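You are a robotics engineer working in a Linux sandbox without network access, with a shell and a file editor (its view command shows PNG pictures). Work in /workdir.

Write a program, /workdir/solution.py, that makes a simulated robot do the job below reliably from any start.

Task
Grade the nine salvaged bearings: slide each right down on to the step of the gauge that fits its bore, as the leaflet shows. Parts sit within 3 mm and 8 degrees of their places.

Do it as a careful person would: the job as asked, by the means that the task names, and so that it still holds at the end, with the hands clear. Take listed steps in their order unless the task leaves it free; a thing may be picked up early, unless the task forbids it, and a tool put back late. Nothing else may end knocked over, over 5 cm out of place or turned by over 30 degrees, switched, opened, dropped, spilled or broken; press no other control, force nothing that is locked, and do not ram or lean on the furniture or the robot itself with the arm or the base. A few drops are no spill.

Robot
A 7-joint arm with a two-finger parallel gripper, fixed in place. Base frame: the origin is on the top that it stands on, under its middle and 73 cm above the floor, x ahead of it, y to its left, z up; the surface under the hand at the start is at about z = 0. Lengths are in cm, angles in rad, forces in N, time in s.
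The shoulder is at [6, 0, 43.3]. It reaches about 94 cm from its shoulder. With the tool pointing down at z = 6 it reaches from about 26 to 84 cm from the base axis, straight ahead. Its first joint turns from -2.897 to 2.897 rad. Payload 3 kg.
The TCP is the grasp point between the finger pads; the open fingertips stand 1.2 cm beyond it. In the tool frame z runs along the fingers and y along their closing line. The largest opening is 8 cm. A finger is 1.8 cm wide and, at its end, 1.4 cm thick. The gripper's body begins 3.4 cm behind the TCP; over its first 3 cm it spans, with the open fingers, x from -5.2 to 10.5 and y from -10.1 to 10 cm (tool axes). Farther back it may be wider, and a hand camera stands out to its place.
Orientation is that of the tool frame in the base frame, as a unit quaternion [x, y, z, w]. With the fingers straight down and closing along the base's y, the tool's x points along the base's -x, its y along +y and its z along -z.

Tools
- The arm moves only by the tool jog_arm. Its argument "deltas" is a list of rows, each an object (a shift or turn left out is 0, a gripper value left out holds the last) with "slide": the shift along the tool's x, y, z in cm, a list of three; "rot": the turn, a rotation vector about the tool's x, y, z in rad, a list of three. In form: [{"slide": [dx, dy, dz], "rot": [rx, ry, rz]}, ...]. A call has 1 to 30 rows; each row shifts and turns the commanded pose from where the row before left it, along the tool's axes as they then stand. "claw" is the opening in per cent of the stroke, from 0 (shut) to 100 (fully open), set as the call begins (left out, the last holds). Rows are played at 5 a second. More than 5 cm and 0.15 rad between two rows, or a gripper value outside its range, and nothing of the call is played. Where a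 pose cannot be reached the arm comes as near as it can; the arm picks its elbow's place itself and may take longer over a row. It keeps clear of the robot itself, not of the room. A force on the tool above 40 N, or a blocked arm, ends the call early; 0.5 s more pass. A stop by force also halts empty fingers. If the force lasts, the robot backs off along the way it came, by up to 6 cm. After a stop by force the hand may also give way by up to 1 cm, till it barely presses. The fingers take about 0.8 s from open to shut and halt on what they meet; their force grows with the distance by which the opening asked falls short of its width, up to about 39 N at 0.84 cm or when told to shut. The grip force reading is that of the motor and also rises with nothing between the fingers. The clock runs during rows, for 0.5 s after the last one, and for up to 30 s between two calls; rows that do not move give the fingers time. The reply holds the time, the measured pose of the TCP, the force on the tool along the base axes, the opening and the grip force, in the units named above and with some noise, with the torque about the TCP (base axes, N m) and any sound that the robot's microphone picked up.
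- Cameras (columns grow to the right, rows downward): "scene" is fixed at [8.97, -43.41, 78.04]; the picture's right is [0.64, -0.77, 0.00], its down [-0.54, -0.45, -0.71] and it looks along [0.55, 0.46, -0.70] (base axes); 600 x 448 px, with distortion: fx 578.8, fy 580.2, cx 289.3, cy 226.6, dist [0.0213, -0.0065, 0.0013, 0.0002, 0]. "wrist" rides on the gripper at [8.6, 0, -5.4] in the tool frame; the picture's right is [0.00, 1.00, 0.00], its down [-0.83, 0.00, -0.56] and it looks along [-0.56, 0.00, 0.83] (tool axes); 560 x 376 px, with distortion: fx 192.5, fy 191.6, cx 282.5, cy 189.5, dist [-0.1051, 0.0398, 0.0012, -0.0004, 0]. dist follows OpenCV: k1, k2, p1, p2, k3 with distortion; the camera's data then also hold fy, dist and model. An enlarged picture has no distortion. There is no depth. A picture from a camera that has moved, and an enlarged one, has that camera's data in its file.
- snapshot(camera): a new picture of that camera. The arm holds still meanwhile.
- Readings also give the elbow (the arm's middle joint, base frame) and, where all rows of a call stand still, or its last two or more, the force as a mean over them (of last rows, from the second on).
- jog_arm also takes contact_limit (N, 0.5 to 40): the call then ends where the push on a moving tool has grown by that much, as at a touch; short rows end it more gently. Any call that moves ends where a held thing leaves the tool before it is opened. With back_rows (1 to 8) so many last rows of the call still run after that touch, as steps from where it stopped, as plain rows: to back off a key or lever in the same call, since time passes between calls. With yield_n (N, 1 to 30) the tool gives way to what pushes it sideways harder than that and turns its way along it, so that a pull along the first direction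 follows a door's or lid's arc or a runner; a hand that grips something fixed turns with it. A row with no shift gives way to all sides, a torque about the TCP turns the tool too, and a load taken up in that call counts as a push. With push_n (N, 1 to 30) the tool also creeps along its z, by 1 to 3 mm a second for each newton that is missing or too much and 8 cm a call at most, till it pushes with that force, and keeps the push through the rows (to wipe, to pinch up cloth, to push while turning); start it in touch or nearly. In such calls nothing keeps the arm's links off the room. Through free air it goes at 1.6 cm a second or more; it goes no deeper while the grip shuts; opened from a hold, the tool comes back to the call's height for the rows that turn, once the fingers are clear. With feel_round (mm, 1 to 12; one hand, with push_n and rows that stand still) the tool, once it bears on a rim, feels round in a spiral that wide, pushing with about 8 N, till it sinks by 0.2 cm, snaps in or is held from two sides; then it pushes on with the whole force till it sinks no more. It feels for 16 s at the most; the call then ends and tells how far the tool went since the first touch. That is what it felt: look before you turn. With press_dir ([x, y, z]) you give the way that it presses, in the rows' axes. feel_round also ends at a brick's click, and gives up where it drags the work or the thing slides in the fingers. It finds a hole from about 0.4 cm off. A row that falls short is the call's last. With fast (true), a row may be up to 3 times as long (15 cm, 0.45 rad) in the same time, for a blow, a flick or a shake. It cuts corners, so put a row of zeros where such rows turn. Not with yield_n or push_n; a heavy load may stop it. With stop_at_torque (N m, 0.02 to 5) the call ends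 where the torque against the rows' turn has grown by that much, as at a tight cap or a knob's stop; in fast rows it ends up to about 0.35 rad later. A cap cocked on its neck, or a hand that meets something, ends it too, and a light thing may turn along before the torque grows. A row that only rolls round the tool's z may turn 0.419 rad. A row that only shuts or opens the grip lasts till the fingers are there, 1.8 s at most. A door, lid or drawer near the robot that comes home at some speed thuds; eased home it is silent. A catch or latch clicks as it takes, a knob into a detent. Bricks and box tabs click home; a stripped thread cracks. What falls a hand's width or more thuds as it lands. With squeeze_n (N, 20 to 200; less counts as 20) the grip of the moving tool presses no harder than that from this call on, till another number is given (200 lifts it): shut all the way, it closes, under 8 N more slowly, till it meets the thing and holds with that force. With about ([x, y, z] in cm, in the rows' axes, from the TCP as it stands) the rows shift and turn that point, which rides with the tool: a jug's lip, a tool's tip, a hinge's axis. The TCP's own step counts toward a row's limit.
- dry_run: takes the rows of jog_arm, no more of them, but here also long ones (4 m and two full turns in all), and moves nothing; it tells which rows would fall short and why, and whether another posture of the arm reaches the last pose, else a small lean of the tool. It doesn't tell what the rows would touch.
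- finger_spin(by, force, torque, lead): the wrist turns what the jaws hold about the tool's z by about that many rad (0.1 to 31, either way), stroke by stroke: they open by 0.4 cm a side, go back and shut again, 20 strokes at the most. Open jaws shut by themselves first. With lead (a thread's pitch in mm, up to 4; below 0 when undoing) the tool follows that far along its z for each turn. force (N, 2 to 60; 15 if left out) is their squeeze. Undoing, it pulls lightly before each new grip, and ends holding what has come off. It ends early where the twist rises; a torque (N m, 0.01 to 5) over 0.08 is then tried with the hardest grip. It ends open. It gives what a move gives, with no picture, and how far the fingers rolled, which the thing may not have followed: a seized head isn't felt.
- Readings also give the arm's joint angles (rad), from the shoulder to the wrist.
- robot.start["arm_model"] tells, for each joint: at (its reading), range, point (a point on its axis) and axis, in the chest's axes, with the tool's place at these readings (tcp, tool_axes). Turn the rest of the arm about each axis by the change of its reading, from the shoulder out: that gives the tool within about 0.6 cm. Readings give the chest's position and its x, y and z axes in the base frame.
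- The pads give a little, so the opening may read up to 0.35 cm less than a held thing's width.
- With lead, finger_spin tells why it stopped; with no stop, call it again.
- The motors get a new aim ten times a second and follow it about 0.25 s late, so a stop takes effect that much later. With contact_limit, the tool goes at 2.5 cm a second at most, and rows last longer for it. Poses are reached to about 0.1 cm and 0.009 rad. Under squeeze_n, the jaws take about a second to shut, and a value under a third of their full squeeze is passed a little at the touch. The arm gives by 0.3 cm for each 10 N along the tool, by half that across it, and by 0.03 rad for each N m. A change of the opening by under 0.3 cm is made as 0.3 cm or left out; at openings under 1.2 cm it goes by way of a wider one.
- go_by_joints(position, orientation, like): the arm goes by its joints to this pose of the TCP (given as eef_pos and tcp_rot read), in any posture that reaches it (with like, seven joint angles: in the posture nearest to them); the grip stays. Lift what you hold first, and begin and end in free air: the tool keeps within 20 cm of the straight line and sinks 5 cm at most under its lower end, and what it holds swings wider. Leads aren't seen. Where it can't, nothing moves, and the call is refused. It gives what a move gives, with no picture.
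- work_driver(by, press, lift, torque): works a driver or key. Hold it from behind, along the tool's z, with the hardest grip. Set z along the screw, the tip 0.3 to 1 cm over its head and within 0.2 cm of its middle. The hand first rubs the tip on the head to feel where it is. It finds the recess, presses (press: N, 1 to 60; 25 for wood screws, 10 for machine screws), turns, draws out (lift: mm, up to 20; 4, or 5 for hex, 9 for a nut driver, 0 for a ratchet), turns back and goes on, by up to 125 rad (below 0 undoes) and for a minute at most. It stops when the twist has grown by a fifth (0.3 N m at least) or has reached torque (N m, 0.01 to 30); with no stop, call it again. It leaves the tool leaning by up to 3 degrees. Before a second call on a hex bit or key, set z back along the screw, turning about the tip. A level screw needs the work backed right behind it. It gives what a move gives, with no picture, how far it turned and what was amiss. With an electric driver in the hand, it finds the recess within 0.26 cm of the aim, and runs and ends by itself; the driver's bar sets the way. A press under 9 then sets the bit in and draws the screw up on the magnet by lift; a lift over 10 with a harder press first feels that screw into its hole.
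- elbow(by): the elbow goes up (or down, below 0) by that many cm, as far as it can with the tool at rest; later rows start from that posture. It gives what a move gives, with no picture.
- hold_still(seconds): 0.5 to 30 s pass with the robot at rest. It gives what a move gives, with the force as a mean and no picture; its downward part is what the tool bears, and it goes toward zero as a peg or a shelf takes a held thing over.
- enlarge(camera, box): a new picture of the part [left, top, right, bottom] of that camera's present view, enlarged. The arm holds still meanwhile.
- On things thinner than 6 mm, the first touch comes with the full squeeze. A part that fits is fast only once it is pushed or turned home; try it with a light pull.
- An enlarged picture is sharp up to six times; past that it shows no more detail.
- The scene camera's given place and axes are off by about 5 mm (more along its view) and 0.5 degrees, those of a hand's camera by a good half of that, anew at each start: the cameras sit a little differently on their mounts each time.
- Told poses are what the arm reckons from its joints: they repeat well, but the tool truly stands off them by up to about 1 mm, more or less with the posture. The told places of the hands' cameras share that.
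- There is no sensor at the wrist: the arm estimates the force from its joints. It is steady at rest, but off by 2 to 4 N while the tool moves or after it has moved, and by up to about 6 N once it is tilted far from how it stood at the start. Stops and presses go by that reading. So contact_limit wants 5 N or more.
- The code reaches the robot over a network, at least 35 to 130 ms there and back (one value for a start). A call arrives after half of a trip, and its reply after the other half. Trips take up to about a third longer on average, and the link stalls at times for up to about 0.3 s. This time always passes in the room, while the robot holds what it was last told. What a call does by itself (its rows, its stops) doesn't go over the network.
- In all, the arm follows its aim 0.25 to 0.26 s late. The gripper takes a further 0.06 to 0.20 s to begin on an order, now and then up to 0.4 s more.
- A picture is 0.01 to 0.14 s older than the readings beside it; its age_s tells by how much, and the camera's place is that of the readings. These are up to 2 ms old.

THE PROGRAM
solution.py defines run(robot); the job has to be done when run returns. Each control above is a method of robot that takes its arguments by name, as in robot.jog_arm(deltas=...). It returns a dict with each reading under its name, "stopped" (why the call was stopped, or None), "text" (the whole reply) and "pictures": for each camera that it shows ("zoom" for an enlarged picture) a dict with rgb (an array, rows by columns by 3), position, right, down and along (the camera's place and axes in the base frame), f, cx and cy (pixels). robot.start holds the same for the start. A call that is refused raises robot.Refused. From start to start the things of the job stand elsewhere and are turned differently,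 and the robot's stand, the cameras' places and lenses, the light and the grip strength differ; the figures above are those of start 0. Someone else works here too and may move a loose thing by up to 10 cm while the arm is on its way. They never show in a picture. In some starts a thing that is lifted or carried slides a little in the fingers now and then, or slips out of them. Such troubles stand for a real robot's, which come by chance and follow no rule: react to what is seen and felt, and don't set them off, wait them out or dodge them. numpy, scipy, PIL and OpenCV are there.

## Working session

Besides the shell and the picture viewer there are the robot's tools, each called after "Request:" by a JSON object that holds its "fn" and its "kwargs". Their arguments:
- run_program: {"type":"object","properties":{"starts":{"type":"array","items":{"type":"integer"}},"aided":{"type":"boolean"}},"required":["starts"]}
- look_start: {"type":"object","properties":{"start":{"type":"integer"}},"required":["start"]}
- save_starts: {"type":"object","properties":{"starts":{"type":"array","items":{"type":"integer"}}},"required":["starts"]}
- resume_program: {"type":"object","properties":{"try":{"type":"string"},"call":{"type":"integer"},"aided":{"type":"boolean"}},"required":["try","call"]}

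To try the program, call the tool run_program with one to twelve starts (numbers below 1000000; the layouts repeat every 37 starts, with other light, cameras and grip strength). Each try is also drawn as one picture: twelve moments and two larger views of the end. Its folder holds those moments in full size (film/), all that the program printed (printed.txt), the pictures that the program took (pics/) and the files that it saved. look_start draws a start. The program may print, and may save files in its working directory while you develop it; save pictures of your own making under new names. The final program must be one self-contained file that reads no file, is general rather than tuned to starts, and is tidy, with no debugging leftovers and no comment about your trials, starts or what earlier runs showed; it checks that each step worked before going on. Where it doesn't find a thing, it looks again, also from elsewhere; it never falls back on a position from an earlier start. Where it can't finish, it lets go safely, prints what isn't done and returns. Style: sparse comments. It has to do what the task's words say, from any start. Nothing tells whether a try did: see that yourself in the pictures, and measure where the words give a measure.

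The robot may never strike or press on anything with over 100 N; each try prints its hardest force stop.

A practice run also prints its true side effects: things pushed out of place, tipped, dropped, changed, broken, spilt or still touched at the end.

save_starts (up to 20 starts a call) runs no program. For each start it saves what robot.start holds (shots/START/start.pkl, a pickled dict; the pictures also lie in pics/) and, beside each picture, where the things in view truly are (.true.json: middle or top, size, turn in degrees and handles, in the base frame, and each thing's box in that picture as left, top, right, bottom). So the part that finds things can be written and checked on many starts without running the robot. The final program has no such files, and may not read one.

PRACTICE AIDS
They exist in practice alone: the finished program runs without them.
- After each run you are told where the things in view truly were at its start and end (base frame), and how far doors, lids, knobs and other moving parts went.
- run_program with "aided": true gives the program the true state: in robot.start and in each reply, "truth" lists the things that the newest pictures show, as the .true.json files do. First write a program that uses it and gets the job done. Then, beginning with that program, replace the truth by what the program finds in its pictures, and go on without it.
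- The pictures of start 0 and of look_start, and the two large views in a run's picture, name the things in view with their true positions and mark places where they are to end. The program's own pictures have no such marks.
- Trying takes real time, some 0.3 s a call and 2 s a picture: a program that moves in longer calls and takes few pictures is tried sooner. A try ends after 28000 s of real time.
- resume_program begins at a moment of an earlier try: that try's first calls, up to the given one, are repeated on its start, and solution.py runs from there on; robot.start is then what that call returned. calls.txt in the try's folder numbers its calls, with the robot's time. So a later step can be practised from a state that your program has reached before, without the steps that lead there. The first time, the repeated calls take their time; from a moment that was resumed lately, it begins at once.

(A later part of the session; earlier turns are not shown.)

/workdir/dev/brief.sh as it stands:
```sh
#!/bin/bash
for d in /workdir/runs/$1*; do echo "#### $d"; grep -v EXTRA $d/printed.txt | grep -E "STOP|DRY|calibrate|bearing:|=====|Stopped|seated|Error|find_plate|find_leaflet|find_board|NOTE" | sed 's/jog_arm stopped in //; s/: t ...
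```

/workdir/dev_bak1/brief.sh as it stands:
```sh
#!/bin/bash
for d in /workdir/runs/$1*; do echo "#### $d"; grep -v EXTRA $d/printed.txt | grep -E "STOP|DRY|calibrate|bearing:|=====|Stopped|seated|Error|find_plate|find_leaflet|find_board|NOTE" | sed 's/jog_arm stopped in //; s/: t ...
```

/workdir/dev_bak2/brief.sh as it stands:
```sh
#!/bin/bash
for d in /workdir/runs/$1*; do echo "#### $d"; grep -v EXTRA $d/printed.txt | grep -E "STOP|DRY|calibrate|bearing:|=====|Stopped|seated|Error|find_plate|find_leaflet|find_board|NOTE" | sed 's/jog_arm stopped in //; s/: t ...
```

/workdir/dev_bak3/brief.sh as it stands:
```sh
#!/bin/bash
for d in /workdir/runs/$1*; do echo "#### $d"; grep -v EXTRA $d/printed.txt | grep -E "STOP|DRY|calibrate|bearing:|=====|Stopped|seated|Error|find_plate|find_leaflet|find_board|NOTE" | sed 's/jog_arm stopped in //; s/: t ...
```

```bash
cd /workdir/dev; ./brief.sh 019 | grep -v "True \[" | grep -vE "find_plate|find_board|find_leaflet|calibrate" | sed 's/ bearing: NOTE//; s/; the commanded pose is now the measured one//' | cut -c1-120
```

```text
#### /workdir/runs/019_start38
large black bearing: the fingers did not close on it
large black dropped at [-1.92 -1.55 14.02]
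   NOTE pick large black local [-4.39 -4.54  3.46] tilt 0 score 0.94
    STOP row 4: the held thing left the tool [75.21, -5.13, 10.63] [-1.0, 0.2, 1.0] 3.52
large blue bearing: it slipped out of the fingers
large blue dropped at [ 1.94  2.6  13.98]
   NOTE pick large blue local [4.16 6.41 2.9 ] tilt 26 score 0.87
medium blue dropped at [ 3.69 -1.43 14.09]
   NOTE pick medium blue local [ 3.58 -1.38  4.58] tilt 44 score 0.76
small blue dropped at [-10.    -1.39  13.77]
   NOTE pick small blue local [-16.34  -6.86   1.7 ] tilt 0 score 0.92
small black dropped at [ 4.35 -1.62 13.79]
   NOTE pick small black local [ 4.21 -1.71  3.33] tilt 0 score 0.92
All nine bearings are seated.
#### /workdir/runs/019_start42
large black dropped at [-3.69  1.65 14.1 ]
   NOTE pick large black local [-4.69  2.38  3.82] tilt 9 score 0.96
large red dropped at [ 3.16  1.91 14.5 ]
   NOTE pick large red local [3.18 1.92 4.92] tilt 37 score 0.85
large blue bearing: the fingers touched something
medium blue dropped at [-2.55 -1.34 14.09]
   NOTE pick medium blue local [-3.68 -1.31  4.51] tilt 41 score 0.90
medium black dropped at [ 2.27 -1.92 13.68]
   NOTE pick medium black local [ 4.12 -3.79  3.24] tilt 0 score 0.95
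small blue dropped at [-10.     2.56  13.81]
   NOTE pick small blue local [-15.84  11.76   1.7 ] tilt 0 score 0.88
small red dropped at [ 9.44  2.43 13.4 ]
   NOTE pick small red local [18.69 12.59  1.6 ] tilt 0 score 0.81
All nine bearings are seated.
#### /workdir/runs/019_start44
large red dropped at [ 4.07 -1.43 14.42]
   NOTE pick large red local [ 3.8  -1.07  3.5 ] tilt 0 score 0.96
medium red dropped at [-10.     0.74  14.07]
   NOTE pick medium red local [-13.63  -0.23   2.8 ] tilt 33 score 0.72
medium blue dropped at [-1.03  0.44 14.08]
   NOTE pick medium blue local [-4.41  1.17  5.62] tilt 0 score 0.91
medium black dropped at [ 2.38  1.48 13.7 ]
   NOTE pick medium black local [4.93 3.29 3.4 ] tilt 0 score 0.95
small blue dropped at [-10.    -0.24  13.65]
   NOTE pick small blue local [-14.9  -3.1   1.7] tilt 0 score 0.94
small red dropped at [ 7.4  -0.72 13.38]
    DRY row 6, 7, 8, 9 (row 6: the arm would meet the robot's body; short by 0.5 cm and 0.0 rad; no clear posture reache
    DRY row 6, 7, 8, 9 (row 6: the arm would meet the robot's body; short by 1.2 cm and 0.017 rad; no clear posture reac
    DRY row 6, 7, 8, 9 (row 6: the arm would meet the robot's body; short by 3.7 cm and 0.035 rad; no clear posture reac
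    DRY row 7, 8 (row 7: the arm would meet the robot's body; short by 3.3 cm and 0.07 rad; no clear posture reaches the
    DRY row 7, 8 (row 7: the arm would meet the robot's body; short by 2.4 cm and 0.052 rad; no clear posture reaches th
    DRY row 6, 7, 8 (row 6: the arm would meet the robot's body; short by 1.9 cm and 0.017 rad; no clear posture reaches
small red bearing: it was not found
  [1695 131.7] grade: ======== small red False [1.7, -24.7, -71.8]
    DRY row 6, 7, 8, 9 (row 6: the arm would meet the robot's body; short by 0.4 cm and 0.0 rad; no clear posture reache
    DRY row 6, 7, 8, 9 (row 6: the arm would meet the robot's body; short by 2.5 cm and 0.017 rad; no clear posture reac
    DRY row 6, 7, 8, 9 (row 6: the arm would meet the robot's body; short by 2.8 cm and 0.017 rad; no clear posture reac
    DRY row 6, 7, 8 (row 6: the arm would meet the robot's body; short by 0.6 cm and 0.017 rad; no clear posture reaches
    DRY row 7, 8 (row 7: the arm would meet the robot's body; short by 2.3 cm and 0.052 rad; no clear posture reaches th
    DRY row 6, 7, 8 (row 6: the arm would meet the robot's body; short by 2.4 cm and 0.035 rad; no clear posture reaches
small red bearing: it was not found
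  [2154 109.6] grade: ======== small red False [1.7, -24.7, -71.8]
Not seated: small red
#### /workdir/runs/019_start46
large black dropped at [-10.     2.08  14.13]
   NOTE pick large black local [-13.08   5.95   2.85] tilt 23 score 0.80
large red dropped at [ 1.6   1.53 14.39]
   NOTE pick large red local [4.26 3.89 3.57] tilt 0 score 0.86
medium blue dropped at [ 4.4   1.44 14.13]
   NOTE pick medium blue local [4.79 2.06 4.55] tilt 39 score 0.86
small blue dropped at [-4.    1.7  13.84]
   NOTE pick small blue local [-3.98  1.68  3.39] tilt 0 score 0.90
small red dropped at [ 6.83 -0.92 13.4 ]
   NOTE pick small red local [4.81 0.98 3.26] tilt 4 score 0.80
All nine bearings are seated.
#### /workdir/runs/019_start54
medium red bearing: the fingers did not close on it
medium red dropped at [-10.     0.32  13.99]
   NOTE pick medium red local [-21.11   2.07   2.84] tilt 0 score 0.95
medium blue dropped at [-2.21  2.43 14.13]
   NOTE pick medium blue local [-12.65  10.13   1.8 ] tilt 0 score 0.92
medium black dropped at [ 9.51 -1.91 13.6 ]
   NOTE pick medium black local [11.24 -2.15  4.4 ] tilt 44 score 0.96
small black dropped at [-4.73  2.48 13.76]
   NOTE pick small black local [-3.36  2.53  4.15] tilt 46 score 0.91
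small black bearing: it is not where it was seen
   NOTE pick small black local [-3.35  2.49  4.14] tilt 46 score 0.95
small black bearing: it is not where it was seen
   NOTE pick small black local [-3.35  2.5   4.15] tilt 46 score 0.93
small black bearing: it is not where it was seen
   NOTE pick small black local [-3.36  2.5   4.16] tilt 46 score 0.94
small black bearing: it is not where it was seen
   NOTE pick small black local [-3.35  2.49  4.19] tilt 46 score 0.94
small black bearing: it is not where it was seen
  [1185 109.6] grade: ======== small black False [21.0, 44.6, 4.2]
small red dropped at [ 2.66  0.88 13.38]
   NOTE pick small red local [4.81 1.41 3.39] tilt 9 score 0.89
small red bearing: it is not where it was seen
   NOTE pick small red local [4.9  1.4  3.27] tilt 3 score 0.87
   NOTE pick small black local [-3.34  2.52  4.16] tilt 47 score 0.71
small black bearing: it is not where it was seen
   NOTE pick small black local [-3.34  2.5   4.16] tilt 46 score 0.95
small black bearing: it is not where it was seen
   NOTE pick small black local [-3.34  2.49  4.17] tilt 46 score 0.95
small black bearing: it is not where it was seen
   NOTE pick small black local [-3.34  2.49  4.15] tilt 46 score 0.95
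small black bearing: it is not where it was seen
   NOTE pick small black local [-3.36  2.49  4.14] tilt 46 score 0.94
small black bearing: it is not where it was seen
   NOTE pick small black local [-3.36  2.47  4.16] tilt 46 score 0.95
small black bearing: it is not where it was seen
  [1682 104.2] grade: ======== small black False [21.0, 44.6, 4.2]
Not seated: small black
#### /workdir/runs/019_start55
large black dropped at [-1.7   1.61 14.13]
   NOTE pick large black local [-4.76  3.59  3.43] tilt 0 score 0.96
large blue bearing: the fingers did not close on it
    STOP row 1: the held thing left the tool [65.13, -49.28, 5.0] [-0.1, 0.5, -1.9] 0.0
medium red bearing: it slipped out of the fingers
medium red dropped at [-10.    -0.01  14.05]
   NOTE pick medium red local [-22.35  -4.67   1.8 ] tilt 0 score 0.91
medium blue dropped at [ 5.97  2.59 14.12]
   NOTE pick medium blue local [5.51 2.93 4.51] tilt 41 score 0.80
medium black bearing: it is not where it was seen
medium black dropped at [ 8.32  2.72 13.73]
   NOTE pick medium black local [7.44 8.93 1.75] tilt 0 score 0.93
small blue dropped at [-9.8   1.06 13.76]
   NOTE pick small blue local [-15.63  -2.52   1.7 ] tilt 0 score 0.94
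small black dropped at [-1.75  2.3  13.81]
   NOTE pick small black local [-3.86  6.3   2.7 ] tilt 89 score 0.70
small red dropped at [ 3.43  2.95 13.38]
   NOTE pick small red local [3.39 2.92 3.37] tilt 4 score 0.84
All nine bearings are seated.
#### /workdir/runs/019_start57
large red dropped at [-1.93 -0.58 14.28]
   NOTE pick large red local [-4.94 -3.99  3.5 ] tilt 0 score 0.92
medium red dropped at [-6.2   0.2  13.98]
   NOTE pick medium red local [-3.6   1.06  4.71] tilt 49 score 0.83
medium blue dropped at [ 4.27  2.21 14.11]
   NOTE pick medium blue local [3.94 2.65 3.43] tilt 0 score 0.89
medium black dropped at [10.   -1.4  13.61]
   NOTE pick medium black local [20.31 -3.54  1.75] tilt 0 score 0.84
small blue dropped at [-5.98  2.66 13.76]
   NOTE pick small blue local [-4.06  4.02  3.37] tilt 4 score 0.88
    STOP row 18 [54.23, 11.94, 9.04] [-1.8, 0.1, -1.4] 3.09
small black dropped at [ 3.78  0.24 13.75]
   NOTE pick small black local [3.84 0.2  4.24] tilt 50 score 0.80
small red dropped at [10.    1.41 13.39]
   NOTE pick small red local [12.02  4.16  3.23] tilt 0 score 0.74
All nine bearings are seated.
#### /workdir/runs/019_start60
    STOP row 6 [18.95, 24.03, 3.45] [2.4, -0.1, 0.2] 6.33
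large red bearing: the fingers touched something
large red dropped at [ 4.16  0.12 14.46]
   NOTE pick large red local [6.88 3.4  4.91] tilt 37 score 0.90
medium red dropped at [-6.62  2.1  13.94]
   NOTE pick medium red local [-4.08  4.9   3.33] tilt 0 score 0.98
medium black dropped at [ 7.19  2.36 13.65]
   NOTE pick medium black local [5.6  3.62 3.33] tilt 0 score 0.93
small blue dropped at [-7.41  0.59 13.78]
   NOTE pick small blue local [-4.02  1.6   4.28] tilt 36 score 0.71
small blue bearing: it is not where it was seen
   NOTE pick small blue local [-3.99  1.67  4.26] tilt 39 score 0.72
small blue bearing: it is not where it was seen
   NOTE pick small blue local [-4.01  1.69  4.3 ] tilt 39 score 0.74
small blue bearing: it is not where it was seen
   NOTE pick small blue local [-4.    1.66  4.35] tilt 38 score 0.73
small blue bearing: it is not where it was seen
   NOTE pick small blue local [-4.03  1.66  4.12] tilt 38 score 0.73
small blue bearing: it is not where it was seen
  [1024 50.2] grade: ======== small blue False [32.2, 43.4, 4.3]
small black dropped at [ 0.13 -1.37 13.75]
small black bearing: it was not found
  [1717 139.2] grade: ======== small black False [147.6, -90.3, -72.5]
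small red dropped at [ 2.95  1.56 13.42]
   NOTE pick small red local [3.84 1.92 3.37] tilt 10 score 0.86
   NOTE pick small blue local [-4.33  1.7   3.96] tilt 17 score 0.74
small blue bearing: it is not where it was seen
   NOTE pick small blue local [-4.    1.7   4.24] tilt 38 score 0.74
small blue bearing: it is not where it was seen
   NOTE pick small blue local [-3.98  1.7   4.38] tilt 39 score 0.73
small blue bearing: it is not where it was seen
   NOTE pick small blue local [-4.02  1.69  4.39] tilt 38 score 0.74
small blue bearing: it is not where it was seen
   NOTE pick small blue local [-4.    1.73  4.31] tilt 39 score 0.72
small blue bearing: it is not where it was seen
   NOTE pick small blue local [-4.56  1.42  4.45] tilt 47 score 0.76
small black bearing: it was not found
  [2459 97.4] grade: ======== small black False [147.6, -90.3, -72.5]
Not seated: small black
#### /workdir/runs/019_start61
    STOP row 16: the held thing left the tool; the commanded pose is now the measured on [51.74, 16.53, 13.77] [3.7, 0.8
large black bearing: it slipped out of the fingers
   NOTE pick large black local [3.26 0.9  5.07] tilt 41 score 0.87
large red dropped at [-1.45  0.94 14.39]
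   NOTE pick large red local [-13.77   7.46   3.87] tilt 90 score 0.88
    STOP row 3: the held thing left the tool [35.79, 13.16, 8.62] [-0.3, -0.1, -1.0] 0.0
large red bearing: it slipped out of the fingers
   NOTE pick large red local [-14.44   7.02   3.83] tilt 90 score 0.88
large red bearing: no clear way for the arm
   NOTE pick large red local [ -7.78 -11.78   1.95] tilt 0 score 0.98
large blue dropped at [10.    2.45 13.97]
   NOTE pick large blue local [12.43  6.09  2.93] tilt 27 score 0.88
medium red dropped at [-10.     1.91  14.07]
   NOTE pick medium red local [-22.24   2.5    2.44] tilt 19 score 0.70
    STOP row 5: the held thing left the tool [32.35, 7.04, 10.64] [3.0, -1.0, -0.4] 1.37
medium blue bearing: it slipped out of the fingers
medium blue dropped at [-6.57 -0.99 14.13]
   NOTE pick medium blue local [-2.8  -4.09  3.42] tilt 0 score 0.97
medium black dropped at [ 6.98  0.3  13.7 ]
   NOTE pick medium black local [ 4.75 -0.79  4.45] tilt 45 score 0.73
medium black bearing: the fingers did not close on it
   NOTE pick medium black local [4.34 1.86 3.36] tilt 0 score 0.93
small blue dropped at [-9.88 -0.71 13.84]
   NOTE pick small blue local [-15.85 -10.51   1.7 ] tilt 0 score 0.96
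    STOP row 4: the held thing left the tool [46.87, -1.24, 10.66] [3.1, -0.6, 0.2] 0.0
small blue bearing: it slipped out of the fingers
   NOTE pick small blue local [-17.67 -12.1    1.7 ] tilt 0 score 0.96
small black dropped at [-1.9  -1.55 13.75]
   NOTE pick small black local [-3.44 -3.4   3.24] tilt 0 score 0.96
small red dropped at [10.   -1.25 13.39]
   NOTE pick small red local [14.67 -3.48  1.6 ] tilt 0 score 0.87
All nine bearings are seated.
#### /workdir/runs/019_start73
medium red dropped at [-10.     2.29  13.99]
   NOTE pick medium red local [-12.77  10.67   1.8 ] tilt 0 score 0.89
medium black dropped at [ 3.83  2.12 13.77]
   NOTE pick medium black local [4.22 2.43 3.38] tilt 0 score 0.92
small black dropped at [ 2.85  0.91 13.81]
   NOTE pick small black local [4.48 1.44 3.39] tilt 6 score 0.91
small black bearing: its post is not where it was seen
   NOTE pick small black local [  6.17 -16.85   1.65] tilt 0 score 0.92
small black bearing: its post is not where it was seen
    STOP row 15 [50.74, -4.54, 5.52] [2.0, 0.2, -0.1] 2.91
   NOTE pick small black local [  4.47 -11.47   2.61] tilt 37 score 0.93
small black bearing: it is not where it was seen
   NOTE pick small black local [  4.46 -11.48   2.56] tilt 37 score 0.93
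small black bearing: it is not where it was seen
   NOTE pick small black local [  4.45 -11.49   2.58] tilt 37 score 0.93
small black bearing: it is not where it was seen
  [1280 94.4] grade: ======== small black False [50.7, -4.7, 2.5]
small red dropped at [ 9.64  2.24 13.41]
   NOTE pick small red local [15.15 10.55  1.6 ] tilt 0 score 0.79
   NOTE pick small black local [  4.44 -11.49   2.6 ] tilt 37 score 0.93
small black bearing: it is not where it was seen
   NOTE pick small black local [  4.41 -11.52   2.49] tilt 37 score 0.74
small black bearing: it is not where it was seen
   NOTE pick small black local [  4.42 -11.5    2.54] tilt 37 score 0.93
small black bearing: it is not where it was seen
   NOTE pick small black local [  4.43 -11.51   2.56] tilt 37 score 0.93
small black bearing: it is not where it was seen
   NOTE pick small black local [  4.4  -11.48   2.5 ] tilt 38 score 0.72
small black bearing: it is not where it was seen
   NOTE pick small black local [  4.45 -11.48   2.59] tilt 37 score 0.94
small black bearing: it is not where it was seen
  [1520 35.7] grade: ======== small black False [50.7, -4.7, 2.5]
Not seated: small black
```

```bash
cd /workdir; grep -v "^ *$" runs/019_start73/printed.txt | grep -A62 "small black bearing: NOTE" | grep -v EXTRA | cut -c1-170; echo -----; grep -v "^ *$" runs/019_start54/printed.txt | grep -A14 "small black bearing: NOTE" | cut -c1-170; echo ----;  grep -v "^ *$" runs/019_start60/printed.txt | grep -A14 "small blue bearing: NOTE" | cut -c1-170
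```

```text
small black bearing: NOTE dropped at [ 2.85  0.91 13.81]
  [ 801 0.3] go: cost 0.5 opt [ 0. 35.  3.] at [61.5   2.35 19.55] q [ 0.17  0.71 -0.16  1.63  0.12  1.43 -0.04] plan-q [ 0.14  0.01 -0.17 -0.    0.1   0.01 -0.07]
  [ 804 1.9] find_rings: #57 doubt
        small black 0.91 c [57.47  2.94  3.39] tilt 5.9 ERR [-0.13 -0.06  0.09]/180
   NOTE pick small black local [4.48 1.44 3.39] tilt 6 score 0.91
  [ 838 13.2] go: cost 4.4 opt [-180.   -5.    0.    0.] at [57.56  2.94 12.17] q [-0.26  0.58  0.29  2.16 -0.26  0.63 -2.91] plan-q [-0.31  0.03  0.29 -0.01 -0.27  0.02 
  [ 845 2.4] find_rings: #58 doubt
        small black 0.54 c [57.71  2.97  3.46] tilt 1.6 ERR [ 0.11 -0.03  0.16]/180
  [ 871 7.9] go: cost 3.5 opt [-180.  -10.    0.    0.] at [57.7   2.95 12.3 ] q [-0.25  0.57  0.29  2.17 -0.27  0.61 -2.9 ] plan-q [-0.31  0.02  0.28 -0.   -0.28  0.02  
  [ 878 2.1] find_rings: #59 doubt
        small black 0.54 c [57.54  2.98  3.24] tilt 0.4 ERR [-0.06 -0.02 -0.06]/180
  [ 898 0.9] find_rings: #60 doubt
        small black 0.95 c [57.54  2.98 11.02] tilt 0.4 ERR [ 0.04 -0.02  0.02]/180
  [ 898 0.9] measure_held: top [0.18 0.01 0.61] pitch -10.2 roll 0.4 w 2.88
  [ 904 0.4] go: cost 0.2 opt [-180.    0.] at [43.59  2.03 12.92] q [-0.31  0.32  0.3   2.64 -0.28  0.39 -2.89] plan-q [-0.37  0.02  0.3  -0.01 -0.29  0.02  0.2 ]
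  [ 906 0.1] locate_post: #61 post 1 shift [-0.05 -0.03  0.02] score 0.45
small black bearing: its post is not where it was seen
  [ 911 0.5] go: cost 0.6 opt [150.   0.] at [40.72 -5.35  8.6 ] q [-0.41  0.44  0.18  2.68 -0.17  0.2  -2.69] plan-q [-0.17  0.01  0.1   0.   -0.28 -0.    0.21]
  [ 927 0.9] find_plate: ('#None', ('ERR', array([ 0.62, -0.75, -0.57])), 0.81)
  [ 928 0.4] find_plate: ('#None', ('ERR', array([-0.38, -0.12,  0.  ])), 0.7)
  [ 936 0.4] go: cost 0.9 opt [ 0. 35.  3.] at [59.78  1.49 32.54] q [ 0.42  0.51 -0.48  1.66  0.19  1.64 -0.12] plan-q [ 0.4   0.05 -0.48 -0.01  0.17  0.02 -0.14]
  [ 938 0.5] find_plate: ('#62', ('ERR', array([-0.12, -0.12,  0.57])), 0.73)
  [ 940 0.1] locate_post: #63 post 0 shift [0.3  0.12 0.16] score 0.41
  [ 940 0.1] locate_post: #63 post 2 shift [ 0.23 -0.1  -0.22] score 0.48
  [ 940 0.0] locate_post: #63 post 0 shift [-0.17  0.84 -0.3 ] score 0.44
  [ 940 0.0] locate_post: #63 post 2 shift [ 0.55 -0.58 -0.17] score 0.34
  [ 944 0.4] go: cost 1.2 opt [-90.  65.   3.] at [52.7   3.46 33.43] q [ 0.3   0.18 -0.61  2.32  1.14  1.48  0.62] plan-q [ 0.62  0.03 -0.63 -0.01  0.06  0.08 -0.03]
  [ 946 0.2] find_leaflet: (('ERR', array([-0.2 ,  0.16, -0.13])), 0.83)
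  [ 955 0.5] go: cost 0.8 opt [90.  5.  3.] at [52.88 -3.19 28.28] q [ 0.41  0.01 -0.46  2.49 -0.14  0.64 -1.51] plan-q [ 0.46  0.   -0.46 -0.    0.01  0.   -0.  ]
  [ 956 0.6] locate_post: #65 post 0 shift [ 0.22 -0.01  0.41] score 0.43
  [ 959 0.4] locate_post: #66 post 2 shift [ 0.03 -0.06  0.18] score 0.61
  [ 962 0.3] go: cost 0.6 opt [90.  5.  3.] at [52.85  2.96 15.64] q [ 0.47  0.37 -0.35  2.48  0.12  0.33 -1.54] plan-q [ 0.35  0.03 -0.3   0.    0.33 -0.01 -0.23]
  [ 966 0.8] locate_post: #67 post 0 shift [0.1  0.21 0.02] score 0.36
  [ 970 0.7] locate_post: #68 post 2 shift [0.08 0.05 0.04] score 0.66
  [ 981 0.4] go: cost 0.9 opt [-90.   5.   3.] at [52.9   0.87 15.71] q [ 0.49  0.38 -0.41  2.45  0.65  0.4   1.07] plan-q [ 0.53  0.04 -0.47 -0.03  0.43  0.07 -0.31]
  [ 984 0.6] locate_post: #69 post 0 shift [0.24 0.3  0.2 ] score 0.42
  [ 986 0.8] locate_post: #70 post 2 shift [0.08 0.07 0.03] score 0.63
  [ 989 0.4] go: cost 0.5 opt [-45.   5.   3.] at [51.44  3.37 22.06] q [ 0.52  0.16 -0.44  2.5   0.25  0.56  0.65] plan-q [ 0.46  0.02 -0.45 -0.01  0.13  0.02 -0.09]
  [ 993 0.9] locate_post: #71 post 0 shift [0.11 0.29 0.29] score 0.40
  [ 996 0.7] locate_post: #72 post 2 shift [0.01 0.05 0.05] score 0.64
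  [1002 0.4] go: cost 0.9 opt [135.   5.   3.] at [53.7   1.07 20.3 ] q [ 0.13  0.22 -0.1   2.51 -0.12  0.36 -2.22] plan-q [ 0.08 -0.   -0.07 -0.    0.05  0.   -0.04]
  [1005 0.8] locate_post: #73 post 0 shift [-0.16  0.33 -0.24] score 0.35
  [1007 1.0] locate_post: #74 post 2 shift [0.08 0.02 0.12] score 0.63
  [1012 0.4] go: cost 1.2 opt [60. 35. 20.] at [59.43 13.36 22.47] q [ 0.66  0.58 -0.34  1.82 -0.21  1.25 -0.59] plan-q [ 0.26  0.02 -0.29  0.01  0.15 -0.03 -0.1 ]
  [1015 0.6] locate_post: #75 post 0 shift [0.25 0.24 0.29] score 0.42
  [1019 0.8] locate_post: #76 post 2 shift [0.07 0.09 0.24] score 0.60
  [1019 0.1] calibrate: (array([ 0.38, -0.28,  0.7 ]), array([-5.68,  0.17,  3.22]), ('ERR', array([  1.47,   5.38, -38.35])), array([0.2 , 0.11, 0.16, 0.15, 0.12, 0.17])
  [1019 0.2] find_leaflet: (('ERR', array([-0.2 ,  0.28, -0.47])), 0.84)
  [1019 0.2] find_board: (('ERR', array([ -8.03,  10.  , -28.24])), 0.19)
  [1025 0.3] go: cost 0.6 opt [-15.  35.   3.] at [ 54.5  -11.61  19.52] q [ 0.05  0.58 -0.31  1.89  0.17  1.32 -0.1 ] plan-q [ 0.29  0.03 -0.32 -0.    0.16  0.01 -0.12]
  [1032 2.6] find_rings: #77 doubt
        small black 0.92 c [ 48.86 -10.17   1.65] tilt 0.9 ERR [-0.04 -0.07 -0.05]/180
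   NOTE pick small black local [  6.17 -16.85   1.65] tilt 0 score 0.92
  [1041 2.7] go: cost 0.2 opt [-15.  35.   0.   0.] at [ 48.84 -10.14  10.65] q [ 0.05  0.65 -0.28  2.08  0.22  1.06 -0.13] plan-q [ 0.29  0.02 -0.28 -0.    0.2   0.02 -0
  [1044 0.5] find_rings: #78 doubt
        small black 0.90 c [ 48.85 -10.16   1.7 ] tilt 0.9 ERR [-0.05 -0.06 -0.  ]/180
  [1063 0.7] find_rings: #79 doubt
        small black 0.90 c [ 48.93 -10.24   9.38] tilt 0.3 ERR [-0.07 -0.04 -0.02]/180
  [1063 0.7] measure_held: top [-0.51 -0.02  0.6 ] pitch 35.0 roll 0.3 w 2.91
  [1067 0.4] go: cost 0.2 opt [15.  0.] at [58.59  8.31 13.15] q [ 0.29  0.77 -0.13  1.72  0.05  1.27 -0.13] plan-q [ 0.11  0.   -0.13  0.    0.09 -0.   -0.06]
  [1069 0.1] locate_post: #80 post 1 shift [0.41 0.03 0.01] score 0.08
small black bearing: its post is not where it was seen
  [1074 0.7] go: cost 0.4 opt [30.  0.] at [54.23 -2.52  8.81] q [ 0.23  0.73 -0.19  1.97 -0.16  1.   -0.36] plan-q [ 0.14  0.01 -0.14  0.01  0.11 -0.02 -0.08]
-----
small black bearing: NOTE dropped at [-4.73  2.48 13.76]
  [ 865 0.4] go: cost 0.6 opt [75. 35.  3.] at [22.39 53.31 19.62] q [ 1.6   0.75 -0.39  1.61  0.21  1.44 -0.18] plan-q [ 0.32  0.04 -0.38 -0.    0.23  0.02 -0.16]
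  [ 869 1.8] find_rings: #65 doubt
        small black 0.68 c [22.86 55.42  9.87] tilt 3.8 ERR [ 1.86 10.82  5.67]/46
  [ 872 1.1] find_rings: #66 doubt
        small black 0.91 c [20.96 44.64  4.15] tilt 45.7 ERR [-0.04  0.04 -0.05]/46
   NOTE pick small black local [-3.36  2.53  4.15] tilt 46 score 0.91
  [ 914 12.2] go: cost 3.4 opt [-120.     0.    57.3    0.     7.5] at [20.38 45.41 12.57] q [ 1.16  0.45  0.08  2.4  -0.48  0.35 -2.5 ] plan-q [-0.2   0.    0.17 -0.02 -
  [ 922 2.3] find_rings: #67 doubt
small black bearing: it is not where it was seen
  [ 931 0.4] go: cost 0.9 opt [75. 35.  3.] at [22.25 49.93 19.57] q [ 1.63  0.66 -0.41  1.78  0.2   1.37 -0.2 ] plan-q [ 0.36  0.04 -0.41  0.    0.23  0.01 -0.17]
  [ 935 2.2] find_rings: #68 doubt
        small red 0.77 c [33.65 29.63  1.7 ] tilt 2.5 ERR [-0.15  0.03  0.1 ]/0
        small black 0.66 c [21.02 44.66  4.24] tilt 48.6 ERR [0.02 0.06 0.04]/46
  [ 942 1.6] find_rings: #69 doubt
----
small blue bearing: NOTE dropped at [-7.41  0.59 13.78]
  [ 876 0.3] go: cost 0.5 opt [60. 35.  3.] at [33.66 50.35 19.61] q [ 1.28  0.77 -0.27  1.53  0.18  1.47 -0.1 ] plan-q [ 0.22  0.01 -0.27  0.01  0.17  0.   -0.12]
  [ 882 2.4] find_rings: #58 doubt
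        small blue 0.71 c [32.5  43.94  4.28] tilt 35.6 ERR [ 0.3   0.54 -0.02]/135
   NOTE pick small blue local [-4.02  1.6   4.28] tilt 36 score 0.71
  [ 896 3.9] go: cost 2.6 opt [60. 30.  0.  0.] at [32.18 43.36 13.02] q [ 1.25  0.48 -0.16  2.39  0.35  0.19 -0.28] plan-q [ 0.22  0.01 -0.16 -0.01  0.36  0.02 -0.27]
  [ 905 2.4] find_rings: #59 doubt
small blue bearing: it is not where it was seen
  [ 909 0.3] go: cost 0.7 opt [60. 35.  3.] at [35.18 48.63 19.59] q [ 1.27  0.76 -0.29  1.57  0.17  1.45 -0.13] plan-q [ 0.24  0.02 -0.29  0.    0.18  0.01 -0.12]
  [ 917 2.4] find_rings: #60 doubt
        small blue 0.72 c [32.46 44.02  4.26] tilt 39.5 ERR [ 0.26  0.62 -0.04]/135
   NOTE pick small blue local [-3.99  1.67  4.26] tilt 39 score 0.72
  [ 930 3.8] go: cost 3.3 opt [75. 45.  0.  0.] at [32.26 43.35 12.99] q [ 1.34  0.52 -0.27  2.28  0.17  0.46 -0.35] plan-q [ 0.28  0.02 -0.24 -0.01  0.27  0.01 -0.18]
  [ 934 2.4] find_rings: #61 doubt
small blue bearing: it is not where it was seen
```

```bash
cd /workdir; ls; ls dev; wc -l dev/p*.py; cat dev/build.sh
```

```text
dev
dev_bak1
dev_bak2
dev_bak3
pics
runs
shots
solution.py
start0
survey.py
base.py
brief.sh
build.sh
debug.py
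fit2.py
fit3.py
fitmodel.py
kin.py
m005.npy
mont.py
p1_base.py
p2_vision.py
p3_world.py
p4_plan.py
p5_job.py
plotlay.py
probe.py
rl.py
t_coarse.py
t_mc.py
t_mc2.py
t_plan.py
t_radii.py
t_scores.py
t_unroll.py
t_view.py
t_why.py
util.py
x_drop.py
x_entry.py
  133 dev/p1_base.py
  334 dev/p2_vision.py
  240 dev/p3_world.py
  252 dev/p4_plan.py
  355 dev/p5_job.py
   20 dev/plotlay.py
   23 dev/probe.py
 1357 total
#!/bin/bash
cd /workdir/dev
python3 - "$@" <<'P'
import sys
parts=[open(f).read().strip('\n') for f in ('p1_base.py','p2_vision.py','p3_world.py','p4_plan.py','p5_job.py')]
s='\n\n\n'.join(parts)+'\n'
if 'debug' in sys.argv: s+=open('debug.py').read()
for a in sys.argv[1:]:
    if a.endswith('.py'): s+=open(a).read()
open('../solution.py','w').write(s); compile(s,'solution.py','exec'); print(s.count('\n'),'lines')
P
```

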